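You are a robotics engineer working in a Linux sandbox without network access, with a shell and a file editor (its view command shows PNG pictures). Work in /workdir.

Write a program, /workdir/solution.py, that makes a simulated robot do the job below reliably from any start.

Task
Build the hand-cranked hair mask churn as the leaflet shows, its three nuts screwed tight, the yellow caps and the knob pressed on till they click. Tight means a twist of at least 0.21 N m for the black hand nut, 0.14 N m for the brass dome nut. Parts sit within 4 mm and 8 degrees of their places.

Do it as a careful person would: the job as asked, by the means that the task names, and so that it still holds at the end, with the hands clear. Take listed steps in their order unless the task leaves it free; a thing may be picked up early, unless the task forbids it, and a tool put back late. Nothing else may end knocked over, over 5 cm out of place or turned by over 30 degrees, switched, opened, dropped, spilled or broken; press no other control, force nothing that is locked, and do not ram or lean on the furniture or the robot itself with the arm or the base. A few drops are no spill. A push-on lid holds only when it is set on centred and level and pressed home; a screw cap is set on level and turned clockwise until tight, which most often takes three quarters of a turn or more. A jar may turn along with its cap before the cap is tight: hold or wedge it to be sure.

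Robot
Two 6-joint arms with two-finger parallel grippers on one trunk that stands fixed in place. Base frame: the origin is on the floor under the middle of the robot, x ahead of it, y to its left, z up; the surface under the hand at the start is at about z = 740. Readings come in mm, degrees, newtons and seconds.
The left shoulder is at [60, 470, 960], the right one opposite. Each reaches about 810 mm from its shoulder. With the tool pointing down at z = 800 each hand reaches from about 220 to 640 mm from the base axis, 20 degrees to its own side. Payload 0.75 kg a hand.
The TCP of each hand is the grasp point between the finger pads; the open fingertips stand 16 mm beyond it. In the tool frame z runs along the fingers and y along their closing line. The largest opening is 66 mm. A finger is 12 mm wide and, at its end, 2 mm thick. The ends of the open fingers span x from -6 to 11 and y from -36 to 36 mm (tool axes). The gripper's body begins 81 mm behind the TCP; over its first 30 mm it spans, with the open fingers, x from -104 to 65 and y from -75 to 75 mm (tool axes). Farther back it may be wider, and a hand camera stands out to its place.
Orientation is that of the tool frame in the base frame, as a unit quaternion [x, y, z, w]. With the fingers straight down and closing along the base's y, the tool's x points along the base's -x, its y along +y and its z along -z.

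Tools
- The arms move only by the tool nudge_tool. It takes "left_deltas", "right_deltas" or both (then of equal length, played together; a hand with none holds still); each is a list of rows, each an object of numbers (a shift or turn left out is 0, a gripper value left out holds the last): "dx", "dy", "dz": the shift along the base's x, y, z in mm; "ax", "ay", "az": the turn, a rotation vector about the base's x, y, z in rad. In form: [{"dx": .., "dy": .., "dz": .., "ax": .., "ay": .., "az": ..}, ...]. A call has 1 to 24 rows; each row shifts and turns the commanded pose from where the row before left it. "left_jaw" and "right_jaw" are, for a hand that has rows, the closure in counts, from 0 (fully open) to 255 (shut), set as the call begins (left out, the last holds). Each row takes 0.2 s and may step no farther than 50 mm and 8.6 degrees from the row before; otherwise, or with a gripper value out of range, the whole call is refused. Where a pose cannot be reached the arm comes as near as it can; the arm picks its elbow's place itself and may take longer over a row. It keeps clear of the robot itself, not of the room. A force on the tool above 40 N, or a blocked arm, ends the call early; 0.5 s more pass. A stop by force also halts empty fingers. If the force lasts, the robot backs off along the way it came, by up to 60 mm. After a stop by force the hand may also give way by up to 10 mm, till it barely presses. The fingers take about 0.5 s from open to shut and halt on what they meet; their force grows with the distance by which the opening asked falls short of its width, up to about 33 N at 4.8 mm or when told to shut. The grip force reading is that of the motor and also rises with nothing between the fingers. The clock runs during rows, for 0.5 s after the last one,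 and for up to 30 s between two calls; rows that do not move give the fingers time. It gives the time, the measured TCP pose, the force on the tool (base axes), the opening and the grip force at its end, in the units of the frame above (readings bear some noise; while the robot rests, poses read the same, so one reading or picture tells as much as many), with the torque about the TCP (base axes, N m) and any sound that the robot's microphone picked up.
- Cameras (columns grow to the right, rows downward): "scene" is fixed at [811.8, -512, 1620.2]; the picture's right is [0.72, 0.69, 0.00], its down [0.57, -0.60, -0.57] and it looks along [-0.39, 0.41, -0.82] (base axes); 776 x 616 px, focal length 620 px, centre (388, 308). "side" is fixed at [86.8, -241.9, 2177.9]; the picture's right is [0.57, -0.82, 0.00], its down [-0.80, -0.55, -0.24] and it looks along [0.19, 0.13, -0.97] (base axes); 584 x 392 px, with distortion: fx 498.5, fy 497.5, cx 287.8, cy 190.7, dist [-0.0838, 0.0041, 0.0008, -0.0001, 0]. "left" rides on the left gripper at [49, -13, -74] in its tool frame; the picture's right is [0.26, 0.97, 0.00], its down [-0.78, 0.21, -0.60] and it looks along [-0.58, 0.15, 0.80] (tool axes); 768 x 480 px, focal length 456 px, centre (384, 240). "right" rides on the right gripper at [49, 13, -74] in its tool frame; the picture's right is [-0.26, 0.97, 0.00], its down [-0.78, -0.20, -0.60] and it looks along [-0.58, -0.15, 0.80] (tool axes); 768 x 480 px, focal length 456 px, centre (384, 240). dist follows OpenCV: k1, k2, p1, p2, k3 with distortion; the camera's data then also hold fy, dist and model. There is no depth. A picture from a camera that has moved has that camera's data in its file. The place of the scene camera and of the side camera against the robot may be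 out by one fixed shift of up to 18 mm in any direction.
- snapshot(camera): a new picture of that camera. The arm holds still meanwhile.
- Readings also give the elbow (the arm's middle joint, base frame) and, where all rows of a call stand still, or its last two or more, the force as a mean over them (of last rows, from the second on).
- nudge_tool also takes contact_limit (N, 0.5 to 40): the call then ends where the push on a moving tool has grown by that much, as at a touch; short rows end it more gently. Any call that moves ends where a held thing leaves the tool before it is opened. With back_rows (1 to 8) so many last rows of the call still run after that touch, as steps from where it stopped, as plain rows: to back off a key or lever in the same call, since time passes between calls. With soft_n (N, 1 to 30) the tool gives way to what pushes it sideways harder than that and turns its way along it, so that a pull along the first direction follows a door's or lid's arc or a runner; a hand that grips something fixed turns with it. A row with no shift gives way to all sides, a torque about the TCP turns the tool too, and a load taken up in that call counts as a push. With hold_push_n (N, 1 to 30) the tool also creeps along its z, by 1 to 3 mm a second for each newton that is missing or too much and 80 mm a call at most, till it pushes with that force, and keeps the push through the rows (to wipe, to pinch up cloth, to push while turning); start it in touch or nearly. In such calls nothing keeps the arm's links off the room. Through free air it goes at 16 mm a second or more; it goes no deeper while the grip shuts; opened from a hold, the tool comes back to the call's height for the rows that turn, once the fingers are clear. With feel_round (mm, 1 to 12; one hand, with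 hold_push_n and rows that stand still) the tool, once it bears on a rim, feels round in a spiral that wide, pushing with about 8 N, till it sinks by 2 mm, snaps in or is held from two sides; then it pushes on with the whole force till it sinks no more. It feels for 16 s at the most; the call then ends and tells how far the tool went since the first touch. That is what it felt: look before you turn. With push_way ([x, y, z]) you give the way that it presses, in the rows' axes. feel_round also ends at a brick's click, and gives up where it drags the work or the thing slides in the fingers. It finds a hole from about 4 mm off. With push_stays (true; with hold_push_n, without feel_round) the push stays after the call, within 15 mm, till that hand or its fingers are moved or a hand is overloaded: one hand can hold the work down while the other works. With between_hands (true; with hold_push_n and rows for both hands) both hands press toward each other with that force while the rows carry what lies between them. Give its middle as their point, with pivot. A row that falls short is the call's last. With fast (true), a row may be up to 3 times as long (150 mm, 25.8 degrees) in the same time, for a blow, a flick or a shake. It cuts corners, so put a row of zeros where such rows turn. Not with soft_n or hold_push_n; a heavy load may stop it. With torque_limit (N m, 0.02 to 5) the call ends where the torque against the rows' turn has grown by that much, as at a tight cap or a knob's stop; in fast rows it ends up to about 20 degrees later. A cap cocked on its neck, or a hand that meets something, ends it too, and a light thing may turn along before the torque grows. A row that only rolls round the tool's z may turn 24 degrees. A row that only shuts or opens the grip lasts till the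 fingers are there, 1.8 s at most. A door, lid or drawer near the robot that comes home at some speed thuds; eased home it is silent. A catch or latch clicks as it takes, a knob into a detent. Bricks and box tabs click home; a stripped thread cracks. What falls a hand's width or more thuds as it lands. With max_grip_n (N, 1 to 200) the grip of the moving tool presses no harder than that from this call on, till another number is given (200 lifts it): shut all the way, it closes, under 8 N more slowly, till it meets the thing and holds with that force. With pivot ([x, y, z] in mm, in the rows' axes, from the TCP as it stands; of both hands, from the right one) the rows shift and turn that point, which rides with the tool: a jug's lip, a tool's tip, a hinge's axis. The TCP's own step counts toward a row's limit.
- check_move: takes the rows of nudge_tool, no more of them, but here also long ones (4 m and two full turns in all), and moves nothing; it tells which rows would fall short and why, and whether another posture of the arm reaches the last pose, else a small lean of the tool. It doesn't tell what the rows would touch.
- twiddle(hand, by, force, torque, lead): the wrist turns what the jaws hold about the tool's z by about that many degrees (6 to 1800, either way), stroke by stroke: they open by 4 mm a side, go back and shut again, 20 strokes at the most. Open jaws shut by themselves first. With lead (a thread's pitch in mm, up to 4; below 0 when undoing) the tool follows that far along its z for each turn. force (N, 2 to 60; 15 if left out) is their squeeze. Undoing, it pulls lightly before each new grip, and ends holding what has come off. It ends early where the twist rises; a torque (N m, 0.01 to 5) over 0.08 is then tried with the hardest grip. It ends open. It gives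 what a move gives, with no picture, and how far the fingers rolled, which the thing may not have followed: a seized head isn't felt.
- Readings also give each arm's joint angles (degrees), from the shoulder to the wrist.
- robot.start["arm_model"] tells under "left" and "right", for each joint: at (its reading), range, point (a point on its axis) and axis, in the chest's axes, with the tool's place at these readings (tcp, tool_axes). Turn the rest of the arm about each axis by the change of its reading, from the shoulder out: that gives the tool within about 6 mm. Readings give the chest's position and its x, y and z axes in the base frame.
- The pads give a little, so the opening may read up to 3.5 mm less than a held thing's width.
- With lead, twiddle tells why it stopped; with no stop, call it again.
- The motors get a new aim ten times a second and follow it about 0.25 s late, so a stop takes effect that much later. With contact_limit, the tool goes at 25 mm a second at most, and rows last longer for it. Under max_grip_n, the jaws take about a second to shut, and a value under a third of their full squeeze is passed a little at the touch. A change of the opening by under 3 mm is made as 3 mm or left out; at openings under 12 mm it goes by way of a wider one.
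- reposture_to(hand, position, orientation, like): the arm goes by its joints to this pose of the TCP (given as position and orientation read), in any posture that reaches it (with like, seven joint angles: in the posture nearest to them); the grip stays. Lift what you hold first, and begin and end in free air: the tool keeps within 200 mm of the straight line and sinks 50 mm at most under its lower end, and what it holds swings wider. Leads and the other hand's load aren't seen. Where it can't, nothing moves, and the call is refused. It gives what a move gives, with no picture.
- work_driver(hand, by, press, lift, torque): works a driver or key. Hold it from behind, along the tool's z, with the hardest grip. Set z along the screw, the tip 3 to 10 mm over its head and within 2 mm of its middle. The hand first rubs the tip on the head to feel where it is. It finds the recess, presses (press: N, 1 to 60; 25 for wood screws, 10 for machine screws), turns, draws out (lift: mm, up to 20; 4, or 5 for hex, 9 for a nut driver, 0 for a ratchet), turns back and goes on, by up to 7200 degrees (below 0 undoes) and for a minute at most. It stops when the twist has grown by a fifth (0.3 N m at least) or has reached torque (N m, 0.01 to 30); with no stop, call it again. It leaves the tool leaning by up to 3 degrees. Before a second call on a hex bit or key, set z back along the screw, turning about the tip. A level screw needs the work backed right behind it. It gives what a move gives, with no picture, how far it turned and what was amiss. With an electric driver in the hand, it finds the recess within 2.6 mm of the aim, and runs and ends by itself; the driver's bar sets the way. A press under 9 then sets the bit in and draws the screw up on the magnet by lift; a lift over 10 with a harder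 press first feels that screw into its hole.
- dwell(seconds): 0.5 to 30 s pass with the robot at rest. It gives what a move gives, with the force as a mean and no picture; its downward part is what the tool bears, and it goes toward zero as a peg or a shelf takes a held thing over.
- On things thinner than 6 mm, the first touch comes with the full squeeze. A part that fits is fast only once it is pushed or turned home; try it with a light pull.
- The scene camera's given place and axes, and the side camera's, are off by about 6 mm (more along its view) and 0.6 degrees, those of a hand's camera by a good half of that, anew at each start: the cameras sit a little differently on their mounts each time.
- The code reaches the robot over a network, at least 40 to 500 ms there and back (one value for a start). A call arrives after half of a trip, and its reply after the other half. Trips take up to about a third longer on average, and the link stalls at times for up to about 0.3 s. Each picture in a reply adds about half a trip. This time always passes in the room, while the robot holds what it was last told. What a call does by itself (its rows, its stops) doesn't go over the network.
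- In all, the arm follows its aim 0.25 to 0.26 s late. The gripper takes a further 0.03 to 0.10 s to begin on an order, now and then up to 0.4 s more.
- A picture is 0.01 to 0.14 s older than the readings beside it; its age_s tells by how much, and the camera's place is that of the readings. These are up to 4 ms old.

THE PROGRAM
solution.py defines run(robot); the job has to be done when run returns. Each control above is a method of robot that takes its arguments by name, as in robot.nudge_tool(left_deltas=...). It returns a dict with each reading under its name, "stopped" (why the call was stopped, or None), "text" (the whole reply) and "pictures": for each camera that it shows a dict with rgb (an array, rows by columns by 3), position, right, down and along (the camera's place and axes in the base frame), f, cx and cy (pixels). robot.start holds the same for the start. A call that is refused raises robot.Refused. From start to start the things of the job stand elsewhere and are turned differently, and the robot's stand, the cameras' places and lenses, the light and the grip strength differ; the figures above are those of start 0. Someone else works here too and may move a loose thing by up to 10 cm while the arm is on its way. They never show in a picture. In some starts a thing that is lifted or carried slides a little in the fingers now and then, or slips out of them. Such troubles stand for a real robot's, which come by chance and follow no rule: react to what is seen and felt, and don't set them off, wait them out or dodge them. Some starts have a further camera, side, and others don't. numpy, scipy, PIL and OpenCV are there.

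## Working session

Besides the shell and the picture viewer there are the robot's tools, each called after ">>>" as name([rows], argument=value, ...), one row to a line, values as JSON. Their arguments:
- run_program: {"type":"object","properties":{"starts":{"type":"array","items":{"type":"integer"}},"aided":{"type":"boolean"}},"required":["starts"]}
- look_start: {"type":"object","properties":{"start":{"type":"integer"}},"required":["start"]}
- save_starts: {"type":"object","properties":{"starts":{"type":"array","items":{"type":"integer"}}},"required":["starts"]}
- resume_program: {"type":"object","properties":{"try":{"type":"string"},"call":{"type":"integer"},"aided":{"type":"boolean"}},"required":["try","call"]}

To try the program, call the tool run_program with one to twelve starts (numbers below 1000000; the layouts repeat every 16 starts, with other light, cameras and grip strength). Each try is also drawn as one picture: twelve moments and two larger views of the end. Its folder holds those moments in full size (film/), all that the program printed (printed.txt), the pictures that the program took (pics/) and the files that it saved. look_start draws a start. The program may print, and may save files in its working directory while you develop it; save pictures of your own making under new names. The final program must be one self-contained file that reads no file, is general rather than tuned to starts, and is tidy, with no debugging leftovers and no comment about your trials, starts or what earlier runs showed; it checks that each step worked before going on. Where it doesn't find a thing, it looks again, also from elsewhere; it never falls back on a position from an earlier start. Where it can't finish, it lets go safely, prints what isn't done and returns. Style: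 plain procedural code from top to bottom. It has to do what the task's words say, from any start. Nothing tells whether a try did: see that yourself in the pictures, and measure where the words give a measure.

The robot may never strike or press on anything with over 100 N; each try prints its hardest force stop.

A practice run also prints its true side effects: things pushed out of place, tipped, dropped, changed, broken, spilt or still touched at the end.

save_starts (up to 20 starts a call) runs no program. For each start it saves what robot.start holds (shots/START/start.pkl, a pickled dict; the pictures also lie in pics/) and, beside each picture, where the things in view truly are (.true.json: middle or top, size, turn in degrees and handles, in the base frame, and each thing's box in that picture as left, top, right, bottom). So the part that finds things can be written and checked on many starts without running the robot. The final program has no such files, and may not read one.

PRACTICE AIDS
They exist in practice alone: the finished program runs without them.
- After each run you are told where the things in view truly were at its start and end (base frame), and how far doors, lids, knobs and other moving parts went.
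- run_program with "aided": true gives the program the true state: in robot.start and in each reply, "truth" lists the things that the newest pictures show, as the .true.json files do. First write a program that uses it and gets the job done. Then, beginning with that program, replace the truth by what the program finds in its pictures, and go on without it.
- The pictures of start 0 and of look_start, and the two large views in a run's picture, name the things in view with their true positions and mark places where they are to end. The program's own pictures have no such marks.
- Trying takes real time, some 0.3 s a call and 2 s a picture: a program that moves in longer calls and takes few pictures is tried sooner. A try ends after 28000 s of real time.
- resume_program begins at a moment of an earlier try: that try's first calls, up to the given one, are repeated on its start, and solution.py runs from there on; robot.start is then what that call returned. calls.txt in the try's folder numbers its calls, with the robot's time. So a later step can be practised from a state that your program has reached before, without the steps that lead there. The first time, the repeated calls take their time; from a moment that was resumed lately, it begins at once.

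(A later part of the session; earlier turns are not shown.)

```bash
cd /workdir; cat src/s1*.py src/s2*.py src/s3*.py
```

```text
"""Builds the hand-cranked hair mask churn with two arms and their hand cameras.

Lengths are in mm, angles in radians unless a name says degrees. A pose is a 4x4 matrix. A part's frame has its origin in the
middle of its underside and z up; the frame of the base, whose x runs towards the ring, is also that of the whole churn.
"""
import cv2
import numpy as np
from scipy.spatial.transform import Rotation

DEG = np.pi / 180
UP = np.array([0., 0., 1.])
link = None


class Trouble(Exception):
    """A step did not work out."""


# ---------------------------------------------------------------- geometry

def rot(a, i, j):
    """The turn by one angle or many that takes axis i towards axis j."""
    R = np.zeros(np.shape(a) + (3, 3)) + np.eye(3)
    R[..., i, i] = R[..., j, j] = np.cos(a)
    R[..., j, i], R[..., i, j] = np.sin(a), -np.sin(a)
    return R


def rot_y(a):
    return rot(a, 2, 0)


def rot_z(a):
    return rot(a, 0, 1)


def turn(vector):
    return cv2.Rodrigues(np.array(vector, float))[0]


def turn_vector(R):
    return Rotation.from_matrix(R).as_rotvec()


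def pose(R, p):
    T = np.zeros(np.broadcast_shapes(np.shape(R)[:-2], np.shape(p)[:-1]) + (4, 4))
    T[..., :3, :3], T[..., :3, 3], T[..., 3, 3] = R, p, 1
    return T


def at(x, y, z, yaw=0.):
    return pose(rot_z(yaw), [x, y, z])


def inverse(T):
    return np.linalg.inv(T)


def apply(T, points):
    """One pose applied to points, or many poses to the same points."""
    shift = T[..., None, :3, 3] if np.ndim(points) == 2 else T[..., :3, 3]
    return np.asarray(points, float) @ np.swapaxes(T[..., :3, :3], -1, -2) + shift


def shifted(T, shift):
    return pose(T[..., :3, :3], T[..., :3, 3] + shift)


def twist(x, about):
    """The motion that shifts by x[:3] and turns by x[3:] about a point."""
    R = turn(x[3:])
    return pose(R, about + x[:3] - R @ about)


def untwist(motion, about):
    return np.r_[apply(motion, about) - about, turn_vector(motion[:3, :3])]


def norm(v):
    return np.linalg.norm(v, axis=-1)


def unit(v):
    return v / np.maximum(norm(v), 1e-9)[..., None]


def wrap(a, period=2 * np.pi):
    return (a + period / 2) % period - period / 2


def heading(T):
    return np.arctan2(T[1, 0] - T[0, 1], T[0, 0] + T[1, 1])


def lean(T):
    return np.arccos(np.clip(T[..., 2, 2], -1, 1))
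# ---------------------------------------------------------------- shapes

def circle(r, x=0., y=0.):
    a = np.linspace(0, 2 * np.pi, int(np.clip(6 * r, 24, 120)), endpoint=False)
    n = np.c_[np.cos(a), np.sin(a)]
    return dict(p=n * r + [x, y], n=n, centre=np.array([x, y]), r=r)


def polygon(corners, step=1.):
    corners = np.array(corners, float)
    p, n = [], []
    for a, b in zip(corners, np.roll(corners, -1, 0)):
        k = max(1, round(norm(b - a) / step))
        p.append(a + (np.arange(k)[:, None] + .5) / k * (b - a))
        n.append(np.tile(unit(b - a)[::-1] * [1, -1], (k, 1)))
    return dict(p=np.vstack(p), n=np.vstack(n), corners=corners)


def box(length, width, x=0., y=0., step=1., yaw=0.):
    corners = np.array([[-1, -1], [1, -1], [1, 1], [-1, 1]]) * [length / 2, width / 2]
    return polygon(corners @ rot_z(-yaw)[:2, :2] + [x, y], step)


def lobed(r, depth, lobes):
    a = np.arange(6 * lobes) * np.pi / 3 / lobes
    return polygon(np.c_[np.cos(a), np.sin(a)] * (r + depth * np.cos(lobes * a))[:, None], 3)


def toothed(teeth, flank):
    """The outline of a gear with a tooth on its x axis; flank lists radius and half width from root to tip."""
    tooth = np.vstack([np.array(flank) * [1, -1], flank[::-1]])
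    return polygon(np.vstack([tooth @ rot_z(-2 * np.pi * k / teeth)[:2, :2] for k in range(teeth)]), 2)


def arc_ended(r, width):
    a = np.linspace(-1, 1, 5) * np.arcsin(width / 2 / r)
    arc = r * np.c_[np.cos(a), np.sin(a)]
    return polygon(np.vstack([arc, -arc]), 1.5)


def solid(outline, z0, z1, holes=(), top=0., foot=0., steel=False):
    """An upright prism; top and foot round its edges off (None: that edge is not looked for)."""
    s = dict(outline=outline, z0=z0, z1=z1, holes=holes, top=top, foot=foot, steel=steel)
    if any('corners' in o for o in (outline, *holes)):
        low = outline['p'].min(0) - 3
        size = outline['p'].max(0) + 3 - low
        scale = min(6., 900 / size.max())
        mask = np.zeros((size * scale).astype(int)[::-1] + 1, np.uint8)
        for o in (outline, *holes):
            cv2.fillPoly(mask, [np.int32((o.get('corners', o['p']) - low) * scale * 16)], int(o is outline), shift=4)
        s.update(mask=cv2.erode(mask, np.ones((5, 5))), low=low, scale=scale)
    return s


def pin(r, z0, z1, x=0., chamfer=1.5):
    return [solid(circle(r, x), z0, z1 - chamfer, steel=True),
            solid(circle(r - chamfer, x), z1 - chamfer, z1, foot=None, steel=True)]


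def wire_loops(reach, z0, z1, r):
    ends = [((6, z0), (reach - 3, z0)), ((reach, z0 + 3), (reach, z1 - 3)), ((6, z1), (reach - 3, z1))]
    return [dict(rod=[rot_z(k * np.pi / 2) @ [x, 0, z] for x, z in pair], r=r, steel=True) for k in range(4) for pair in ends]


def kind(name, colour, solids, **facts):
    """A kind of part. It looks the same after a turn by period degrees (0: after any) and can rest at the tilts in rests."""
    skin = []
    for s in solids:
        if 'rod' in s:
            skin.append(np.linspace(*s['rod'], 6) * [1.1, 1.1, 1])
        else:
            rim = s['outline']['p'][::max(1, round(3 / np.median(norm(np.diff(s['outline']['p'], axis=0)))))]
            skin += [np.c_[rim, np.full(len(rim), z)] for z in np.linspace(s['z0'], s['z1'], int((s['z1'] - s['z0']) / 8) + 2)]
    skin = np.vstack(skin)
    middle = (skin.min(0) + skin.max(0)) / 2
    return dict(dict(count=1, period=0, rests=(0,), name=name, colour=colour, solids=solids, skin=skin, middle=middle, height=skin[:, 2].max(),
                     size=norm(skin - middle).max()), **facts)


def moved(part, motion):
    return dict(part, T=motion @ part['T'])


def middle(part):
    return apply(part['T'], part['middle'])


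KINDS = {k['name']: k for k in (
    kind('mat', 'mat', [solid(box(800, 320, step=5), -8, 0, top=2.5, foot=None)], period=180),
    kind('base', 'green', [solid(box(250, 130, step=3), 0, 18, top=5.3, foot=6.5), solid(circle(59.4, 25), 18, 22.8, [circle(54.7, 25)]),
                  *pin(4, 18, 120, 105), *pin(4, 18, 120, -105)], period=360),
    kind('pot', 'cream', [solid(circle(54), 0, 3.6, top=None, foot=2.4), solid(circle(51), 3.5, 3.7, foot=None),
                          solid(circle(54), 3.6, 66.6, [circle(51)], top=None, foot=None), solid(circle(54), 66.6, 69, [circle(51)]),
                          solid(circle(53.3), 69, 70, [circle(51.5)], foot=None)]),
    kind('bar', 'blue', [solid(arc_ended(49.5, 24), 0, 11), *pin(3, 11, 40, 20), *pin(3, 11, 40, -20)], period=180),
    kind('paddle', 'steel', [solid(circle(5.9), 0, 82), solid(box(7.5, 7.5), 82, 94.1), *pin(3.5, 94.1, 103, chamfer=1),
                    *wire_loops(16.35, 6.5, 48.4, 1.9)], count=2, period=90, rests=(0, 90)),
    kind('sleeve', 'black', [solid(circle(10), 0, 82, [circle(4.4)])], count=2, rests=(0, 90)),
    kind('bridge', 'green', [solid(box(240, 50, step=2), 0, 8, [circle(4.4, 105), circle(4.4, -105), circle(9.5, 5), circle(9.5, 45)]),
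                    *pin(4, 8, 71, -45)], period=360),
    kind('nut', 'black', [solid(circle(7.7), 0, 4, [circle(4.3)]), solid(lobed(14.5, .5, 8), 4, 15.9, [circle(4.3)], top=1.7, foot=1.25),
                 solid(circle(13.07), 15.9, 16, [circle(4.3)], foot=None)], count=2, period=45, rests=(0, 180)),
    kind('collar', 'steel', [solid(circle(12), 0, 8, [circle(4.4)])]),
    kind('bush', 'brass', [solid(circle(8.9), 0, 6.5, [circle(6.4)]), solid(circle(14), 6.5, 14.5, [circle(6.4)])], count=2,
         rests=(0, 54, 90, 180)),
    kind('gear', 'white', [solid(toothed(10, [(14.8, 2.46), (19.7, 2.7), (23.5, .83)]), 0, 12, [box(8.6, 8.6)])], count=2,
         period=180, teeth=10),
    kind('cap', 'yellow', [solid(circle(9), 0, 11, [circle(3.5)], top=None), solid(circle(9), 8, 14, top=2.2, foot=None)],
         count=2, rests=(0, 90, 180)),
    kind('big gear', 'red', [solid(toothed(15, [(24.85, 2.5), (29.8, 2.65), (33.5, .83)]), 0, 12), solid(circle(12), 12, 34),
                      solid(box(15.5, 15.5), 34, 44, [circle(4.4)])], period=360, teeth=15),
    kind('crank', 'steel', [solid(circle(15.9), 0, 10, [box(16.6, 16.6)]), solid(box(41, 17.5, 33.5), 0, 9.1, top=1),
                   *pin(4, 9.1, 26, 45)], period=360),
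    kind('knob', 'brown', [solid(circle(11), 0, 28, [circle(5)], top=None), solid(circle(11), 24, 32, top=3, foot=None)],
         rests=(0, 90, 180)),
    kind('dome nut', 'brass', [solid(circle(11.8), 0, 14, [circle(4.3)], top=None), solid(circle(11.8), 10, 17, top=2.7, foot=None)],
         rests=(0, 90, 180)))}
# ---------------------------------------------------------------- fitting shapes to pictures

def hidden(solids, P, eye):
    """Which of the points P the solids hide from the eye (all in their frame)."""
    D = eye - P
    D[np.abs(D) < 1e-9] = 1e-9
    out = np.zeros(len(P), bool)
    for s in solids:
        if 'rod' in s:
            continue
        ta = (s['z0'] + .15 + .7 * (s['foot'] or 0) - P[:, 2]) / D[:, 2]
        tb = (s['z1'] - .15 - .7 * (s['top'] or 0) - P[:, 2]) / D[:, 2]
        ta, tb = np.maximum(np.minimum(ta, tb), 0), np.minimum(np.maximum(ta, tb), 1)
        i = np.flatnonzero((tb > ta) & ~out)
        if not len(i):
            continue
        A, B = P[i, :2] + ta[i, None] * D[i, :2], P[i, :2] + tb[i, None] * D[i, :2]
        if 'mask' in s:
            Q = A[:, None] + np.linspace(0, 1, 11)[:, None] * (B - A)[:, None]
            Q = np.clip((Q - s['low']) * s['scale'] + .5, 0, np.array(s['mask'].shape[::-1]) - 1).astype(int)
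            out[i] = s['mask'][Q[..., 1], Q[..., 0]].any(1)
        else:
            A, B = A - s['outline']['centre'], B - s['outline']['centre']
            E = B - A
            t = np.clip(-(A * E).sum(1) / ((E * E).sum(1) + 1e-9), 0, 1)
            hit = norm(A + t[:, None] * E) < s['outline']['r'] - .15 - .3 * (s['top'] or 0)
            for hole in s['holes']:
                hit &= np.maximum(norm(A), norm(B)) > hole['r'] + .15
            out[i] = hit
    return out


def line_edge(a, b, outward):
    k = int(np.clip(norm(b - a) / 1.2, 1, 36))
    return np.c_[a + (np.arange(k)[:, None] + .5) / k * (b - a), np.tile(np.r_[unit(b - a), outward, 1], (k, 1))]


def rim_edge(outline, z, up, rounding, eye, side=1):
    """Edge points round the top (up = 1) or the underside (up = -1) of an outline, or of a hole (side = -1)."""
    p, n = outline['p'], outline['n'] * side
    rise = (eye[2] - z) * up
    a = np.arctan2(((p - eye[:2]) * n).sum(1) * np.sign(rise), abs(rise))
    zero = np.zeros(len(p))
    rows = np.c_[p - n * rounding * (1 - np.cos(a))[:, None], z - up * rounding * (1 - np.sin(a)),
                 -n[:, 1], n[:, 0], zero, n * np.cos(a)[:, None], up * np.sin(a), a > 0]
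    return rows[a > 0] if rounding else rows


def edges(solids, eye):
    """The edges seen from the eye, in rows: point, tangent, direction out of the material, is it a contour, solid's number."""
    found = []
    for number, s in enumerate(solids):
        rows = []
        if 'rod' in s:
            a, b = s['rod']
            side = unit(np.cross(b - a, eye - a)) * s['r']
            rows = [line_edge(a + d, b + d, d) for d in (side, -side)]
        else:
            o = s['outline']
            for z, up, rounding in ((s['z1'], 1, s['top']), (s['z0'], -1, s['foot'])):
                if rounding is not None:
                    rows.append(rim_edge(o, z, up, rounding, eye))
                    rows += [rim_edge(hole, z, up, 0, eye, -1) for hole in s['holes']]
            low, high = s['z0'] + (s['foot'] or 0), s['z1'] - (s['top'] or 0)
            if high - low > 2.5 and 'r' in o and norm(eye[:2] - o['centre']) > o['r']:
                d = eye[:2] - o['centre']
                for a in np.arctan2(d[1], d[0]) + np.array([-1, 1]) * np.arccos(o['r'] / norm(d)):
                    n = np.array([np.cos(a), np.sin(a), 0])
                    p = np.r_[o['centre'], 0] + o['r'] * n
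                    rows.append(line_edge(p + low * UP, p + high * UP, n))
            elif high - low > 2.5 and len(o.get('corners', ())) == 4 and not s['top']:
                rows += [line_edge(np.r_[c, low], np.r_[c, high], np.r_[c, 0]) for c in o['corners']]
        rows = np.vstack(rows or [np.zeros((0, 10))])
        found.append(np.c_[rows, np.full(len(rows), number)])
    found = np.vstack(found)
    return found[~hidden(solids, found[:, :3], eye)]


def project(view, points):
    Y = (points - view['T'][:3, 3]) @ view['T'][:3, :3]
    return Y[..., :2] / np.maximum(Y[..., 2:], 1) * view['f'] + view['centre']


def ray(view, pixel):
    d = (np.asarray(pixel) - view['centre']) / view['f']
    return np.concatenate([d, np.ones_like(d[..., :1])], -1) @ view['T'][:3, :3].T


def on_level(view, pixel, z):
    d, eye = ray(view, pixel), view['T'][:3, 3]
    return eye + d * (z - eye[2]) / np.minimum(d[..., 2:], -1e-3)


def in_picture(view, uv):
    height, width = view['free'].shape
    ok = (uv[:, 0] > 4) & (uv[:, 0] < width - 5) & (uv[:, 1] > 4) & (uv[:, 1] < height - 5)
    ok[ok] = view['free'][uv[ok, 1].astype(int), uv[ok, 0].astype(int)]
    return ok


def outline(view, part, others=()):
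    """The edge points of a part that show in a view, with their pixels and outward normals in the picture."""
    eye, T = view['T'][:3, 3], part['T']
    E = edges(part['solids'], apply(inverse(T), eye))
    W = apply(T, E[:, :3])
    uv = project(view, W)
    ok = in_picture(view, uv) & ((W - eye) @ view['T'][:3, 2] > 20)
    sight = unit(W - eye)
    for other in others:
        near = ok & (norm(np.cross(sight, middle(other) - eye)) < other['size'])
        if near.any() and other['T'] is not T:
            back = inverse(other['T'])
            ok[near] = ~hidden(other['solids'], apply(back, W[near]), apply(back, eye))
    E, W, uv = E[ok], W[ok], uv[ok]
    n = unit(project(view, W + .1 * E[:, 3:6] @ T[:3, :3].T) - uv)[:, ::-1] * [1, -1]
    n[((project(view, W + .1 * E[:, 6:9] @ T[:3, :3].T) - uv) * n).sum(1) < 0] *= -1
    return dict(points=W, uv=uv, n=n, contour=E[:, 9] > 0, solid=E[:, 10].astype(int))


def profiles(image, uv, n, span):
    """The colours along each normal, from -span to span pixels."""
    Q = uv[:, None] + np.arange(-span, span + 1.)[:, None] * n[:, None]
    total = 0
    for side in (-1.5, 0, 1.5):
        R = (Q + side * (n[:, ::-1] * [1, -1])[:, None]).astype(np.float32)
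        total = total + cv2.remap(image, R[..., 0], R[..., 1], cv2.INTER_LINEAR, borderMode=cv2.BORDER_REPLICATE)
    return total / 3


def seek(view, line, reach):
    """For each edge point, the offset along its normal to the likeliest edge in the picture, and that edge's strength."""
    span = int(2 * reach) + 3
    colours = profiles(view['image'], line['uv'], line['n'], span)
    step = (colours[:, 2:] - colours[:, :-2]) / (2 * colours.mean(1, keepdims=True) + 16)
    grey = step.mean(2, keepdims=True)
    g = np.sqrt(grey[..., 0] ** 2 + 5 * ((step - grey) ** 2).sum(2))
    offsets = np.arange(2 - span, span - 1)
    middle = g[:, 1:-1]
    peak = (middle >= g[:, 2:]) & (middle > g[:, :-2])
    k = np.argmax(peak * middle ** 2 / (middle ** 2 + .06 ** 2) * np.exp(-.5 * (offsets / reach) ** 2), 1)
    i = np.arange(len(k))
    a, b, c = g[i, k], g[i, k + 1], g[i, k + 2]
    return offsets[k] + np.clip((a - c) / np.minimum(2 * (a - 2 * b + c), -1e-6), -.5, .5), peak[i, k] * b * b / (b * b + .03 ** 2)


def edge_maps(view):
    """How clearly the picture has an edge at each pixel, for eight directions of its normal."""
    if 'maps' not in view:
        mix = np.float32([[1 / 3, 1 / 3, 1 / 3], [1.6, -1.6, 0], [.9, .9, -1.8]])
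        image = cv2.transform(np.log(view['image'] + 8), mix)
        gx, gy = (cv2.Sobel(image, cv2.CV_32F, dx, 1 - dx, scale=1 / 8) for dx in (1, 0))
        xx, xy, yy = (gx * gx).sum(2), (gx * gy).sum(2), (gy * gy).sum(2)
        maps = [np.maximum(np.cos(a) * (xx - yy) + 2 * np.sin(a) * xy, 0) / (xx + yy + .03 ** 2) for a in np.arange(8) * np.pi / 4]
        view['maps'] = np.float16([cv2.GaussianBlur(np.float32(m), (0, 0), 1.2) * view['free'] for m in maps])
    return view['maps']


def sensitivity(view, line, about):
    """How far each edge point moves along its normal for a twist about a point."""
    R, n = view['T'][:3, :3], line['n']
    Y = (line['points'] - view['T'][:3, 3]) @ R
    pull = (np.c_[n, -(n * Y[:, :2]).sum(1) / Y[:, 2]] * view['f'] / Y[:, 2:]) @ R.T
    return np.c_[pull, np.cross(line['points'] - about, pull)]


def fit(views, parts, about, spread, others=(), start=np.eye(4), reaches=(4, 3, 2, 1.5, 1.2)):
    """Moves a rigid group of parts onto the edges in the views.

    spread holds the uncertainty of the parts' poses as a twist about a point. Gives the motion, the share of the edge points
    that lie on an edge, their number, and the information on the twist.
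    """
    prior = np.diag(np.asarray(spread, float) ** -2) if np.ndim(spread) == 1 else spread
    motion, share, count, information = start, 0., 0, np.zeros((6, 6))
    for reach in reaches:
        group = [moved(part, motion) for part in parts]
        centre = apply(motion, about)
        rows = []
        for view in views:
            for part in group:
                line = outline(view, part, [*group, *others])
                if len(line['uv']):
                    rows.append(np.c_[sensitivity(view, line, centre), np.transpose(seek(view, line, reach)), line['contour']])
        if not rows:
            return motion, 0., 0, information
        rows = np.vstack(rows)
        A, offset, strength, contour = rows[:, :6], rows[:, 6], rows[:, 7], rows[:, 8]
        so_far, x = untwist(motion, about), np.zeros(6)
        for _ in range(5):
            weight = strength * (1 + contour) / (1 + ((offset - A @ x) / (.5 * reach)) ** 2) ** 2 / (2 * reach ** 2)
            information = A.T @ (A * weight[:, None])
            x = np.linalg.solve(information + prior, A.T @ (weight * offset) - prior @ so_far)
        motion = twist(x, centre) @ motion
        share = np.average(strength * np.exp(-.5 * (offset - A @ x) ** 2), weights=1 + contour)
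        count = len(rows)
    return motion, share, count, information
```

```bash
cd /workdir; cat src/s4*.py src/s5*.py
```

```text
# ---------------------------------------------------------------- arms

SIDE = {'left': 1, 'right': -1}
SHOULDER = {hand: np.array([60, 470. * side, 960]) for hand, side in SIDE.items()}
UPPER_ARM, FOREARM, HAND = np.array([59.55, 0, 300]), 300., 199.8
DOWN = np.diag([-1., 1, -1])
RUN_UP = np.array([.3, .9, .5, .4, .4, .3]) * DEG
STIFFNESS = np.array([2, 5.3, 3.5, 1.2, 2.1, 1]) * 1000 / DEG
MOUNT = {hand: pose(rot_z(165.1 * DEG * side) @ rot_y(36.6 * DEG) @ rot_z(-90 * DEG), [48.7, -12.8 * side, -74.4])
         for hand, side in SIDE.items()}
FINGER = np.array([[8.42, 0, 15.37], [8.32, 1.5, 15.77], [-1.33, -.15, 15], [-.79, 1.5, 14],
                   [18.12, 6.5, -38.07], [19.32, 25.3, -38.77], [-19.67, 4.9, -35.83], [-13.19, 19, -40.95]])
KNUCKLE = np.array([[x, y, z] for x, z in ((19, -38), (28.5, -49), (31.5, -60), (-24, -45), (-24, -75), (20, -72)) for y in (5, 34)])
arms, things, sounds = {}, {}, []


def chain(hand, q):
    """The tool's pose as the robot reckons it from joint angles q, with a point on each joint's axis and the axes."""
    waist = rot_z(q[0])
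    upper = waist @ rot_y(q[1])
    fore = upper @ rot_y(q[2])
    rolled = fore @ rot_z(q[3])
    tool = rolled @ rot_y(q[4]) @ rot_z(q[5])
    elbow = SHOULDER[hand] + upper @ UPPER_ARM
    wrist = elbow + fore[:, 2] * FOREARM
    return (pose(tool, wrist + tool[:, 2] * HAND), np.array([SHOULDER[hand], SHOULDER[hand], elbow, wrist, wrist, wrist]),
            np.array([UP, waist[:, 1], waist[:, 1], fore[:, 2], rolled[:, 1], tool[:, 2]]))


def solve_chain(hand, T):
    """The joint angles for one pose or many, with the arm stretched out towards those that lie too far."""
    w = T[..., :3, 3] - T[..., :3, 2] * HAND - SHOULDER[hand]
    upper, crook = norm(UPPER_ARM), np.arctan2(UPPER_ARM[0], UPPER_ARM[2])
    bend = np.arccos(np.clip((norm(w) ** 2 - upper ** 2 - FOREARM ** 2) / (2 * upper * FOREARM), -1, 1))
    waist = np.arctan2(w[..., 1], w[..., 0])
    lift = np.arctan2(norm(w[..., :2]), w[..., 2]) - np.arctan2(FOREARM * np.sin(bend), upper + FOREARM * np.cos(bend)) - crook
    M = rot_y(-lift - bend - crook) @ rot_z(-waist) @ T[..., :3, :3]
    return np.stack([waist, lift, bend + crook, np.arctan2(M[..., 1, 2], M[..., 0, 2]), lean(M),
                     np.arctan2(M[..., 2, 1], -M[..., 2, 0])], -1)


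def set_errors(hand, errors):
    """An arm's error figures are six offsets of its joints' readings and a twist of its shoulder."""
    arms[hand].update(errors=errors, offsets=errors[:6], stand=twist(errors[6:], SHOULDER[hand]))


def tool_at(hand, q):
    """The tool's true pose at joint readings q."""
    return arms[hand]['stand'] @ chain(hand, q + arms[hand]['offsets'])[0]


def joints_for(hand, T):
    """The joint readings at which the tool truly is at T."""
    return solve_chain(hand, inverse(arms[hand]['stand']) @ T) - arms[hand]['offsets']


def note(reply):
    """Takes the readings of a reply in."""
    for hand, side in SIDE.items():
        read = chain(hand, np.delete(reply[hand + '_joint angles'], 2) * DEG * [-side, 1, 1, -side, 1, -side])[0]
        q = solve_chain(hand, shifted(read, (reply[hand + '_position'] - read[:3, 3]) / 2))
        arms[hand].update(q=q, T=tool_at(hand, q), width=reply[hand + '_width'], force=np.array(reply[hand + '_contact_force']))
    sounds.extend(line for line in reply['text'].splitlines() if line.startswith('heard'))
    return reply


def row(step):
    return dict(zip(('dx', 'dy', 'dz', 'ax', 'ay', 'az'), map(float, step)))


def send(rows, jaw=None, **options):
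    """Plays the rows of one hand or both and tells whether they were played to their end; notices when a held part is gone."""
    if jaw is not None:
        options.update({hand + '_jaw': int(np.clip(round(255 * (1 - jaw / 66)), 0, 255)) for hand in rows})
    for first in range(0, max(map(len, rows.values())), 24):
        try:
            reply = note(link.nudge_tool(**{hand + '_deltas': rows[hand][first:first + 24] for hand in rows}, **options))
        except link.Refused:
            return False
        for hand in rows:
            arm = arms[hand]
            if arm['held'] and (arm['width'] < 1 or 'left the tool' in (reply['stopped'] or '')):
                key = arm['held']
                arm.update(held=None, slack=np.zeros(6))
                things[key].update(T=held_pose(hand), lost=True)
                raise Trouble(f'the {key} has slipped out of the {hand} hand')
        if reply['stopped'] or 'out of reach' in reply['text']:
            return False
    return True


def held_pose(hand):
    return arms[hand]['T'] @ arms[hand]['grip']


def in_place(hand, rows, **options):
    """Plays rows that leave the aims of all joints but the last as they are."""
    arm = arms[hand]
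    aim = arm['q'] + arm['slack']
    through = send({hand: rows}, **options)
    arm['slack'] = np.r_[(aim - arm['q'])[:5], 0]
    return through


def set_jaw(hand, width, **options):
    in_place(hand, [row([0])], jaw=width, **options)


def friction(hand, q):
    """How far each joint trails its aim; at the shoulder that grows with the reach."""
    wrist = chain(hand, q)[1][3]
    return np.array([.15, .1 + .0016 * norm((wrist - SHOULDER[hand])[:2]), .42, .18, .25, .1]) * DEG


def aim_for(hand, q):
    """The pose that has to be commanded for the joints to sag to the readings q."""
    T, points, axes = chain(hand, q)
    levers = (np.cross(UP, apply(T, [0, 0, -100]) - points) * axes).sum(1)
    return chain(hand, q - levers * np.array([0, .65, .52, 2, 1.3, 0]) * DEG / 300)[0]


def rows_along(hand, path, pace):
    """The rows that lead an arm through a list of joint readings, each joint's aim ahead by what its friction takes."""
    q, slack = arms[hand]['q'], arms[hand]['slack']
    aim, lead, rows = aim_for(hand, q + slack), np.clip(slack / friction(hand, q), -1, 1), []
    for goal in path:
        travel = norm(tool_at(hand, goal)[:3, 3] - tool_at(hand, q)[:3, 3])
        count = int(max(travel / pace, np.abs((goal - q) * [1, 1, 1, 1, 1, .7]).sum() / (7.5 * DEG))) + 1
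        step = (goal - q) / count
        for _ in range(count):
            q, lead = q + step, np.clip(lead + step / (.08 * DEG), -1, 1)
            T = aim_for(hand, q + friction(hand, q) * lead)
            move = np.r_[T[:3, 3] - aim[:3, 3], turn_vector(T[:3, :3] @ aim[:3, :3].T)]
            pieces = int(max(norm(move[:3]) / 48, norm(move[3:]) / (8.4 * DEG))) + 1
            rows += [row(move / pieces)] * pieces
            aim = T
    return rows, friction(hand, q) * lead


def follow(paths, pace=30., rest=0, touching=False, may_stop=False, **options):
    """Leads one arm or both along paths of joint readings, and keeps track of how far their aims lie from where they are."""
    plans = {hand: rows_along(hand, path, pace) for hand, path in paths.items()}
    length = max(len(rows) for rows, _ in plans.values()) + rest
    through = send({hand: rows + [row([0])] * (length - len(rows)) for hand, (rows, _) in plans.items()}, **options)
    for hand, (_, lead) in plans.items():
        arms[hand]['slack'] = through * (lead + touching * (paths[hand][-1] - arms[hand]['q']))
    if not through and not may_stop:
        raise Trouble(f'the {" or ".join(paths)} hand was stopped on its way')
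    return through


def straight(hand, start, end, step=25.):
    """Joint angles along the straight way between two poses."""
    move = untwist(end @ inverse(start), start[:3, 3])
    count = int(max(norm(move[:3]) / step, norm(move[3:]) / (7 * DEG))) + 1
    return [joints_for(hand, twist(move * k / count, start[:3, 3]) @ start) for k in range(1, count + 1)]


def go(hand, T, **options):
    follow({hand: straight(hand, arms[hand]['T'], T)}, **options)


def nudge(hand, way, **options):
    go(hand, shifted(arms[hand]['T'], way), **options)


def roll(hand, to, pace=23, **options):
    """Turns the last joint alone to a reading, by pace degrees a row; tells whether it got there."""
    arm = arms[hand]
    angle = to - arm['q'][5]
    count = int(abs(angle) / (pace * DEG)) + 1
    step = aim_for(hand, arm['q'] + arm['slack'])[:3, 2] * angle / count
    return in_place(hand, [row([0, 0, 0, *step])] * count, **options)


def line_up(hand, T, way, points, within, run_up):
    """Brings the tool to T, with each joint's friction taken up in the sense in which it turns to go on along a way.

    It comes again, making up for the mean of its misses, while some points of the tool lie farther than within from their lines.
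    """
    arm, q = arms[hand], joints_for(hand, T)
    start = q - run_up * RUN_UP * np.sign(joints_for(hand, shifted(T, 10 * way)) - q)
    for count in range(1, 7):
        path = straight(hand, arm['T'], tool_at(hand, start)) + list(np.linspace(start, q, 4 * run_up + 1)) + [q]
        follow({hand: path}, pace=16)
        miss = apply(T, points) - apply(arm['T'], points)
        if norm(np.cross(miss, way)).max() < within and np.abs(miss @ way).max() < 3:
            break
        arm['slack'] = arm['slack'] + (1 - 1 / count) * (q - arm['q'])


def bear(hand, T, force):
    """Aims the tool at T, and beyond by as much as its joints give under a straight downward push with that force."""
    q = joints_for(hand, T)
    read, points, axes = chain(hand, q)
    torques = (np.cross(apply(read, [0, 0, 12]) - points, -force * UP) * axes).sum(1)
    follow({hand: [q + torques / STIFFNESS]}, pace=max(5, force / 3), rest=3, touching=True, may_stop=True)


def finger_corners(corners, width):
    return [(corners + [0, width / 2, 0]) * [1, side, 1] for side in (-1, 1)]


def look(hand):
    return make_view(hand, link.snapshot(camera=hand)['pictures'][hand])


def make_view(hand, picture):
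    arm = arms[hand]
    view = dict(image=cv2.GaussianBlur(np.float32(picture['rgb']), (0, 0), .8), f=picture['f'], hand=hand, q=arm['q'],
                centre=np.array([picture['cx'] - .5, picture['cy'] - .5]), tool=arm['T'], T=arm['T'] @ arm['mount'])
    mask_fingers(view, arm['width'])
    return view


def mask_fingers(view, width):
    """Marks the pixels of a view that the fingers leave free."""
    covered = np.zeros(view['image'].shape[:2], np.uint8)
    for corners in finger_corners(FINGER, width) + finger_corners(KNUCKLE, width):
        cv2.fillConvexPoly(covered, cv2.convexHull(np.int32(project(view, apply(view['tool'], corners)))), 1)
    view['free'] = cv2.dilate(covered, np.ones((9, 9))) == 0


def finger_outline(view):
    """The edge points, in the tool's frame, of the ends of the open fingers."""
    t, rows = np.linspace(.03, .97, 24)[:, None], []
    for corners in finger_corners(FINGER, 66):
        uv = project(view, corners)
        hull = cv2.convexHull(np.float32(uv), returnPoints=False)[:, 0]
        for a, b in zip(hull, np.roll(hull, -1)):
            if min(a, b) < 4:
                points = (corners[a] + t * (corners[b] - corners[a]))[::1 if norm(uv[b] - uv[a]) > 20 else 8]
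                rows.append(np.c_[points, np.tile(unit(uv[b] - uv[a])[::-1] * [1, -1], (len(points), 1))])
    rows = np.vstack(rows)
    rows = rows[in_picture(view, project(view, rows[:, :3])) & (rows[:, 2] > -22)]
    return dict(points=rows[:, :3], uv=project(view, rows[:, :3]), n=rows[:, 3:])


def fit_fingers(view, nominal):
    """Moves a view's camera till the fingers' outline lies where the picture turns bright; gives how well it does, and the pose."""
    spread = np.array([3, 3, 3, .005, .005, .005])
    for reach in (14, 10, 7, 5, 3, 2, 1.5, 1.5):
        line, span = finger_outline(view), int(2 * reach) + 2
        grey = profiles(view['image'], line['uv'], line['n'], span).mean(2)
        rise = np.maximum(grey[:, 2:] - grey[:, :-2], 0) ** 3 / (grey[:, :-2] + 8) + 1e-9
        offset = rise @ np.arange(1 - span, span) / rise.sum(1)
        eye = view['T'][:3, 3]
        A, so_far, x = -sensitivity(view, line, eye), untwist(view['T'] @ inverse(nominal), nominal[:3, 3]), np.zeros(6)
        for _ in range(5):
            weight = 1 / (1 + ((offset - A @ x) / (.5 * reach)) ** 2)
            x = np.linalg.solve(A.T @ (A * weight[:, None]) + np.diag(spread ** -2), A.T @ (weight * offset) - so_far / spread ** 2)
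        view['T'] = twist(x, eye) @ view['T']
    return np.mean(weight * np.log((grey[:, -1] + 8) / (grey[:, 0] + 8))), view['T']


def measure_mount(hand, views):
    """Finds where the camera sits on the hand from the open fingers, which are dark in all views."""
    image = np.max([view['image'] for view in views], 0)
    view = dict(views[0], image=image, free=np.ones(image.shape[:2], bool))
    fits = [fit_fingers(dict(view, T=shifted(MOUNT[hand], 4.5 * np.array(cell) - 9)), MOUNT[hand]) for cell in np.ndindex(5, 5, 5)]
    arms[hand]['mount'] = max(fits, key=lambda guess: guess[0])[1]


def start_arms():
    for hand in SIDE:
        arms[hand] = dict(mount=MOUNT[hand], slack=np.zeros(6), cast=np.zeros(2), held=None)
        set_errors(hand, np.zeros(12))
    note(link.start)
# ---------------------------------------------------------------- calibrating the arms

TABLE, MAT = 740., 748.
FLAT = np.array([30, 30, .05, .0005, .0005, .1])
ERROR_SPREAD = np.r_[np.array([.7, .5, .5, 2.2, 1.5, 2.5]) * DEG, 4, 2.5, 1.7, .005, .006, .003]
VIEW_SPREAD = np.array([.4, .4, .4, .001, .001, .001])


def aim_view(view, residue=np.zeros(6)):
    """Sets a view's pose from its joint readings and the arm's present error figures."""
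    view['tool'] = tool_at(view['hand'], view['q'])
    T = view['tool'] @ arms[view['hand']]['mount']
    view['T'] = twist(residue, T[:3, 3]) @ T


def calibrate(views, parts, reaches):
    """Adjusts the arms' error figures and the places of flat-standing parts till the outlines lie on the edges in all views."""
    first_view = 24 + 6 * len(parts)
    spread = np.concatenate([ERROR_SPREAD] * 2 + [FLAT] * len(parts) + [VIEW_SPREAD] * len(views))
    x = np.r_[arms['left']['errors'], arms['right']['errors'], np.zeros(len(spread) - 24)]
    for reach in reaches:
        H, g = np.diag(spread ** -2), -x / spread ** 2
        for j, view in enumerate(views):
            hand, eye = view['hand'], view['T'][:3, 3]
            _, points, axes = chain(hand, view['q'] + arms[hand]['offsets'])
            points, axes = np.vstack([points, [SHOULDER[hand]] * 3]), np.vstack([axes, np.eye(3)])
            carry = np.insert(np.c_[np.cross(axes, eye - points), axes], [6] * 3, np.eye(3, 6), 0).T
            for i, part in enumerate(parts):
                line = outline(view, part, parts)
                if len(line['uv']) > 10:
                    offset, strength = seek(view, line, reach)
                    by_camera = -sensitivity(view, line, eye)
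                    A = np.c_[by_camera @ carry, sensitivity(view, line, part['T'][:3, 3]), by_camera]
                    weight = strength * (1 + line['contour']) / (1 + (offset / reach) ** 2) ** 2 / (2 * reach ** 2)
                    k = np.r_[np.arange(12) + 12 * (hand == 'right'), np.arange(6) + 24 + 6 * i, np.arange(6) + first_view + 6 * j]
                    H[np.ix_(k, k)] += A.T @ (A * weight[:, None])
                    g[k] += A.T @ (weight * offset)
        step = np.linalg.solve(H, g)
        x += step
        set_errors('left', x[:12].copy())
        set_errors('right', x[12:24].copy())
        for part, change in zip(parts, step[24:].reshape(-1, 6)):
            part['T'] = twist(change, part['T'][:3, 3]) @ part['T']
        for view, residue in zip(views, x[first_view:].reshape(-1, 6)):
            aim_view(view, residue)
            view['residue'] = residue
```

```bash
cd /workdir; cat src/s6*.py
```

```text
# ---------------------------------------------------------------- finding the parts

# A colour is log(red / green), log(green / blue) and log(brightness / the picture's median), each with its spread.
COLOURS = dict(mat=((0, .23, 0), (.06, .07, .6)), green=((-.29, .33, -.3), (.1, .09, .6)), blue=((-.3, -.27, -.3), (.16, .17, .7)),
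               red=((1.15, .26, -.7), (.35, .2, .8)), yellow=((.31, 1.4, -.2), (.1, .3, .6)), brass=((.35, 1.2, -.5), (.12, .35, .7)),
               brown=((.55, .6, -.6), (.13, .17, .6)), black=((.05, .15, -1.1), (.09, .15, .35)),
               white=((.09, .17, .4), (.04, .05, .3)), cream=((.11, .23, 0), (.04, .08, .6)), steel=((.07, .22, 0), (.1, .12, .8)))
CAPS = ('cap', 'knob', 'dome nut')
CELL = 4.
GRID = np.stack(np.meshgrid(np.arange(200, 760, CELL), np.arange(-700, 640, CELL), indexing='ij'), -1)


def coloured(view, colour):
    """How well each pixel has a colour; steel has to show edges that cross as well."""
    if colour not in view:
        logs = np.log(view['image'] + 6)
        grey = logs.mean(2)
        tint = np.dstack([logs[..., :2] - logs[..., 1:] - arms[view['hand']]['cast'], grey - np.median(grey[view['free']])])
        mean, spread = np.float32(COLOURS[colour])
        likeness = np.exp(-.5 * (((tint - mean) / spread) ** 2).sum(2))
        if colour == 'steel':
            corners = cv2.cornerMinEigenVal(cv2.GaussianBlur(grey, (0, 0), 1), 13)
            likeness = np.minimum(2.5 * cv2.GaussianBlur(likeness, (0, 0), 3), 1) * corners / (corners + 6e-4)
        view[colour] = np.float16(likeness)
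    return np.float32(view[colour])


def measure_cast(hand, views):
    """Finds a camera's colour cast from the mat."""
    logs = np.log(np.vstack([view['image'][view['free']][::50] for view in views]) + 6)
    tints, cast = logs[:, :2] - logs[:, 1:] - COLOURS['mat'][0][:2], np.zeros(2)
    for width in (.1, .07, .05, .04):
        cast = np.median(tints[norm(tints - cast) < width], 0)
    arms[hand]['cast'] = np.float32(cast)


def floor(points):
    """The height of the mat or the table under some points."""
    if 'mat' not in things:
        return np.full(np.shape(points)[:-1], MAT)
    mat = things['mat']
    inside = np.abs((points[..., :2] - mat['T'][:2, 3]) @ mat['T'][:2, :2]) < mat['skin'][:, :2].max(0) - .7
    return np.where(inside.all(-1), MAT, TABLE)


def on_table(points):
    """Which points lie on the part of the table that is round the mat and in front of the leaflet."""
    x, y = np.moveaxis(points[..., :2] - things['mat']['T'][:2, 3], -1, 0)
    return (x > -210) & (x < np.where(np.abs(y) < 290, 180, 230)) & (y > -600) & (y < 520)


def settled(part, R, xy):
    """A part with its middle over xy, turned by R and lowered onto what lies beneath."""
    T = pose(R, np.r_[xy[:2], 0] - R @ part['middle'])
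    skin = apply(T, part['skin'])
    lift = (floor(skin) - skin[:, 2]).max() + {'bridge': 8, 'mat': -8}.get(part['name'], 0)
    return dict(part, T=shifted(T, UP * lift))


def attitudes(part):
    """The ways in which a part can rest on level ground."""
    found = []
    for tilt in part['rests']:
        period = 360 / part['teeth'] if 'teeth' in part else part['period'] if tilt in (0, 180) else 360
        count = int(period * DEG * min(part['size'], 150) / 5) + 1
        found += [rot_z(k * period * DEG / count) @ rot_y(tilt * DEG) @ rot_z(45 * DEG * (tilt == 90)) for k in range(count)]
    return found


def slopes(part, xy):
    """The tilts that the mat's edge may give a part near xy."""
    found = [np.eye(3)]
    if 'mat' in things and part['size'] < 60:
        mat = things['mat']
        local = (xy - mat['T'][:2, 3]) @ mat['T'][:2, :2]
        beyond = np.abs(local) - mat['skin'][:, :2].max(0)
        axis = np.argmax(beyond)
        if abs(beyond[axis]) < part['size']:
            along = np.cross(UP, mat['T'][:3, axis] * np.sign(local[axis]))
            found += [turn(along * share * min(8 / part['size'], .6)) for share in (.6, 1.1)]
    return found


def uncovered(view, parts):
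    """The pixels of a view that neither the fingers nor some parts cover."""
    free = np.uint8(view['free'])
    for part in parts:
        for s in part['solids']:
            if 'outline' in s and part['name'] != 'mat':
                rim = s['outline'].get('corners', s['outline']['p'][::3])
                points = apply(part['T'], np.vstack([np.c_[rim, np.full(len(rim), z)] for z in (s['z0'], s['z1'])]))
                if ((points - view['T'][:3, 3]) @ view['T'][:3, 2]).min() > 10:
                    hull = cv2.convexHull(np.int32(project(view, points)))
                    cv2.polylines(cv2.fillConvexPoly(free, hull, 0), [hull], True, 0, 11)
    return free


def top_view(views, colour, height, others):
    """How well the views agree on a colour at each cell of the grid, at a height above the floor."""
    points = np.dstack([GRID, floor(GRID) + height])
    total, weights = 0, .05
    for view in views:
        uv = np.float32(project(view, points))
        weight = (300 / norm(points - view['T'][:3, 3])) ** 4 * cv2.remap(uncovered(view, others), uv, None, cv2.INTER_NEAREST)
        total = total + weight * cv2.remap(cv2.blur(coloured(view, colour), (5, 5)), uv, None, cv2.INTER_LINEAR)
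        weights = weights + weight
    return np.float32(total / weights)


def stencil(part, R):
    """A filter that answers where a part's footprint stands out from its surroundings."""
    corners = (part['skin'] - part['middle']) @ R.T
    half = int(norm(corners[:, :2]).max() / CELL) + 4
    inside = np.zeros((2 * half + 1,) * 2, np.float32)
    cv2.fillConvexPoly(inside, cv2.convexHull(np.int32(np.round(corners[:, 1::-1] / CELL + half))), 1)
    around = cv2.dilate(inside, np.ones((7, 7))) - inside
    return inside / inside.sum() - .7 * around / around.sum()


def candidates(views, part, others, count, allowed):
    """The likeliest places of a kind of part, each with the attitudes that suit it."""
    height = {'mat': 0, 'base': 16, 'bridge': 16, 'big gear': 12, 'bar': 11, 'paddle': 20, 'crank': 8, 'pot': 10}.get(part['name'], part['height'] * .6)
    evidence = top_view(views, part['colour'], height, others)
    ways = attitudes(part)
    scores = np.array([cv2.filter2D(evidence, -1, stencil(part, R), borderType=cv2.BORDER_CONSTANT) for R in ways])
    best = scores.max(0) * allowed
    found = []
    while len(found) < count and best.max() > max(.02, .2 * scores.max()):
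        i, j = np.unravel_index(best.argmax(), best.shape)
        near = scores[:, max(i - 2, 0):i + 3, max(j - 2, 0):j + 3].max((1, 2))
        margin = .97 if part['size'] > 100 else .6
        found.append((GRID[i, j], [R for R, score in zip(ways, near) if score >= margin * best[i, j]]))
        best[norm(GRID - GRID[i, j]) < max(20, .7 * part['size'])] = 0
    return found


def glide(views, part, others, reach):
    """Shifts a part over the table, by up to reach, to where its outline lies best on edges; gives it with that score."""
    steps = np.arange(-reach, reach + .1, 1.5)
    shifts = np.stack(np.meshgrid(steps, steps, [0.]), -1).reshape(-1, 3)
    total, count = 0, 20
    for view in views:
        line = outline(view, part, others)
        pick = slice(None, None, len(line['uv']) // 120 + 1)
        k = np.round(np.arctan2(line['n'][pick, 1], line['n'][pick, 0]) * 8 / np.pi).astype(int) % 8
        uv = line['uv'][pick, None] + project(view, middle(part) + shifts) - project(view, middle(part))
        uv = np.clip(uv + .5, 0, np.array(view['free'].shape[::-1]) - 1).astype(int)
        total, count = total + edge_maps(view)[k[:, None], uv[..., 1], uv[..., 0]].sum(0, float), count + len(k)
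    return total.max() / count, dict(part, T=shifted(part['T'], shifts[total.argmax()]))


def best_views(views, point, count):
    def rank(view):
        return norm(point - view['T'][:3, 3]) / (.01 + in_picture(view, project(view, point + 15 * np.r_[np.eye(3), -np.eye(3)])).mean() ** 3)
    return [view for view in sorted(views, key=rank)[:count] if in_picture(view, project(view, point[None]))[0]]


def colour_share(views, part, others):
    """How much of a part's outline has the part's colour on its inside."""
    values = [0.]
    for view in views:
        line = outline(view, part, others)
        pick = line['contour'] & ~np.array([s['steel'] for s in part['solids']])[line['solid']]
        uv = (line['uv'] - 2.5 * line['n'] + .5)[pick].astype(int)
        values += list(coloured(view, part['colour'])[uv[:, 1], uv[:, 0]])
    return np.mean(values)


def refined(views, part, others, spread, reaches=(4, 3, 2, 1.5, 1.2)):
    motion, share, _, _ = fit(views, [part], middle(part), spread, others, reaches=reaches)
    return dict(moved(part, motion), share=share)


def best_tooth(views, part, others):
    """A gear turned by whole teeth so that its square fits the views best."""
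    turns = np.arange(0, part['period'], 360 / part['teeth']) * DEG
    fits = [refined(views, dict(part, T=part['T'] @ at(0, 0, 0, a)), others, [1, 1, .3, .01, .01, .03], (1.2,)) for a in turns]
    return max(fits, key=lambda guess: guess['share'])


def hollowness(view, part, others):
    """How clearly a view shows the dark mouth of a hole in the underside of a part; below 0 where it shows a plain face."""
    wall, eye = part['solids'][0], view['T'][:3, 3]
    facing = unit(part['T'][:3, 3] - eye) @ part['T'][:3, 2]
    if facing < .3:
        return 0
    ring, inner = np.c_[circle(1)['p'], np.zeros(24)], wall['holes'][0]['r']
    T = refined([view], part, others, [1.5, 1.5, 1, .01, .01, .01], (3, 2, 1.5))['T']
    points = apply(T, np.vstack([ring * inner * .45, ring * (inner + wall['outline']['r']) / 2]))
    uv = project(view, points)
    if not in_picture(view, uv).all() or any(hidden(o['solids'], *(apply(inverse(o['T']), p) for p in (points, eye))).any() for o in others):
        return 0
    grey = np.log(view['image'][uv[:, 1].astype(int), uv[:, 0].astype(int)].mean(1) + 6)
    return facing * np.clip(np.median(grey[24:]) - np.median(grey[:24]) - .14, -.14, .4)


def turned_over(part):
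    return dict(part, T=part['T'] @ twist(np.array([0, 0, 0, np.pi, 0, 0]), part['middle']))


def wrong_way_round(views, part, others):
    """How much the views speak for a cap-like part having its hole at the other end."""
    if part['name'] not in CAPS:
        return 0
    return sum(hollowness(view, turned_over(part), others) - hollowness(view, part, others) for view in views)


def identify(views, part, xy, ways, others):
    """The pose near xy in which a kind of part fits the views best."""
    many = best_views(views, np.r_[xy, MAT + 10], 8)
    views = many[:6 if part['size'] > 100 else 4]
    if not views:
        return dict(part, score=0)
    tilts = slopes(part, xy)
    guesses = sorted((glide(views[:3], settled(part, tilt @ R, xy), others, {'pot': 36, 'base': 15, 'bridge': 15, 'paddle': 15}.get(part['name'], 9)) for R in ways for tilt in tilts),
                     key=lambda guess: -guess[0])
    give = .12 if len(tilts) > 1 else .01
    spread = [4, 4, .3 + 10 * give, give, give, .1]
    fits = [refined(views, settled(guess, guess['T'][:3, :3], middle(guess)), others, spread) for _, guess in guesses[:4]]
    best = max(fits, key=lambda guess: guess['share'])
    if 'teeth' in part:
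        best = best_tooth(views, best, others)
    score = best['share'] * min(1, colour_share(views, best, others) / .3)
    reversal = wrong_way_round(many, best, others) if score > .4 else 0
    if reversal > 0:
        best = refined(views, turned_over(best), others, spread)
    return dict(best, score=score, unsure=part['name'] in CAPS and abs(reversal) < .3)


def find(views, part, others, count=1, within=True):
    """Up to count parts of a kind that the views show apart from the others, the best first."""
    allowed = within & on_table(GRID)
    for other in others:
        if other['name'] != 'mat':
            corners = cv2.convexHull(np.int32((apply(other['T'], other['skin'])[:, 1::-1] - GRID[0, 0, ::-1]) / CELL + .5))
            allowed = allowed & (cv2.fillConvexPoly(np.zeros(allowed.shape, np.uint8), corners, 1) == 0)
    tries = count + (4 if part['colour'] == 'steel' else 2 if part['size'] < 100 else 1)
    fits = [identify(views, part, xy, ways, others) for xy, ways in candidates(views, part, others, tries, allowed)]
    found = []
    for guess in sorted(fits, key=lambda guess: -guess['score']):
        if guess['score'] > .1 and all(norm(middle(guess) - middle(other)) > 18 for other in found):
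            found.append(guess)
    return found


def find_mat(views):
    """Finds the mat, and with it a first calibration of both arms."""
    places = candidates(views, KINDS['mat'], [], 1, True)
    if not places:
        raise Trouble('the mat is nowhere to be seen')
    xy, ways = places[0]
    mat = settled(KINDS['mat'], ways[len(ways) // 2], xy)
    masks = [cv2.morphologyEx(cv2.blur(coloured(view, 'mat'), (3, 3)), cv2.MORPH_CLOSE, np.ones((41, 41))) for view in views]
    calibrate([dict(view, image=cv2.merge([100 + 100 * mask] * 3)) for view, mask in zip(views, masks)], [mat],
              (50, 40, 30, 25, 20, 16, 12, 9, 7, 5))
    for view in views:
        aim_view(view)
    calibrate(views, [mat], (5, 4, 3))
    return mat


def find_all(views, names):
    """Enters the parts of some kinds in things, the clearest first."""
    for least in (.55, .4):
        wanted = [KINDS[name] for name in names if len(of_kind(name)) < KINDS[name]['count']]
        fits = [guess for part in wanted for guess in find(views, part, list(things.values()), part['count'] - len(of_kind(part['name'])))]
        for guess in sorted(fits, key=lambda guess: -guess['score']):
            count = len(of_kind(guess['name']))
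            if guess['score'] > least and count < guess['count'] and all(norm(middle(guess) - middle(p)) > 18 or p['size'] > 100 for p in things.values()):
                things[guess['name'] + ' 2' * count] = guess


def of_kind(name):
    return [part for part in things.values() if part['name'] == name]
```

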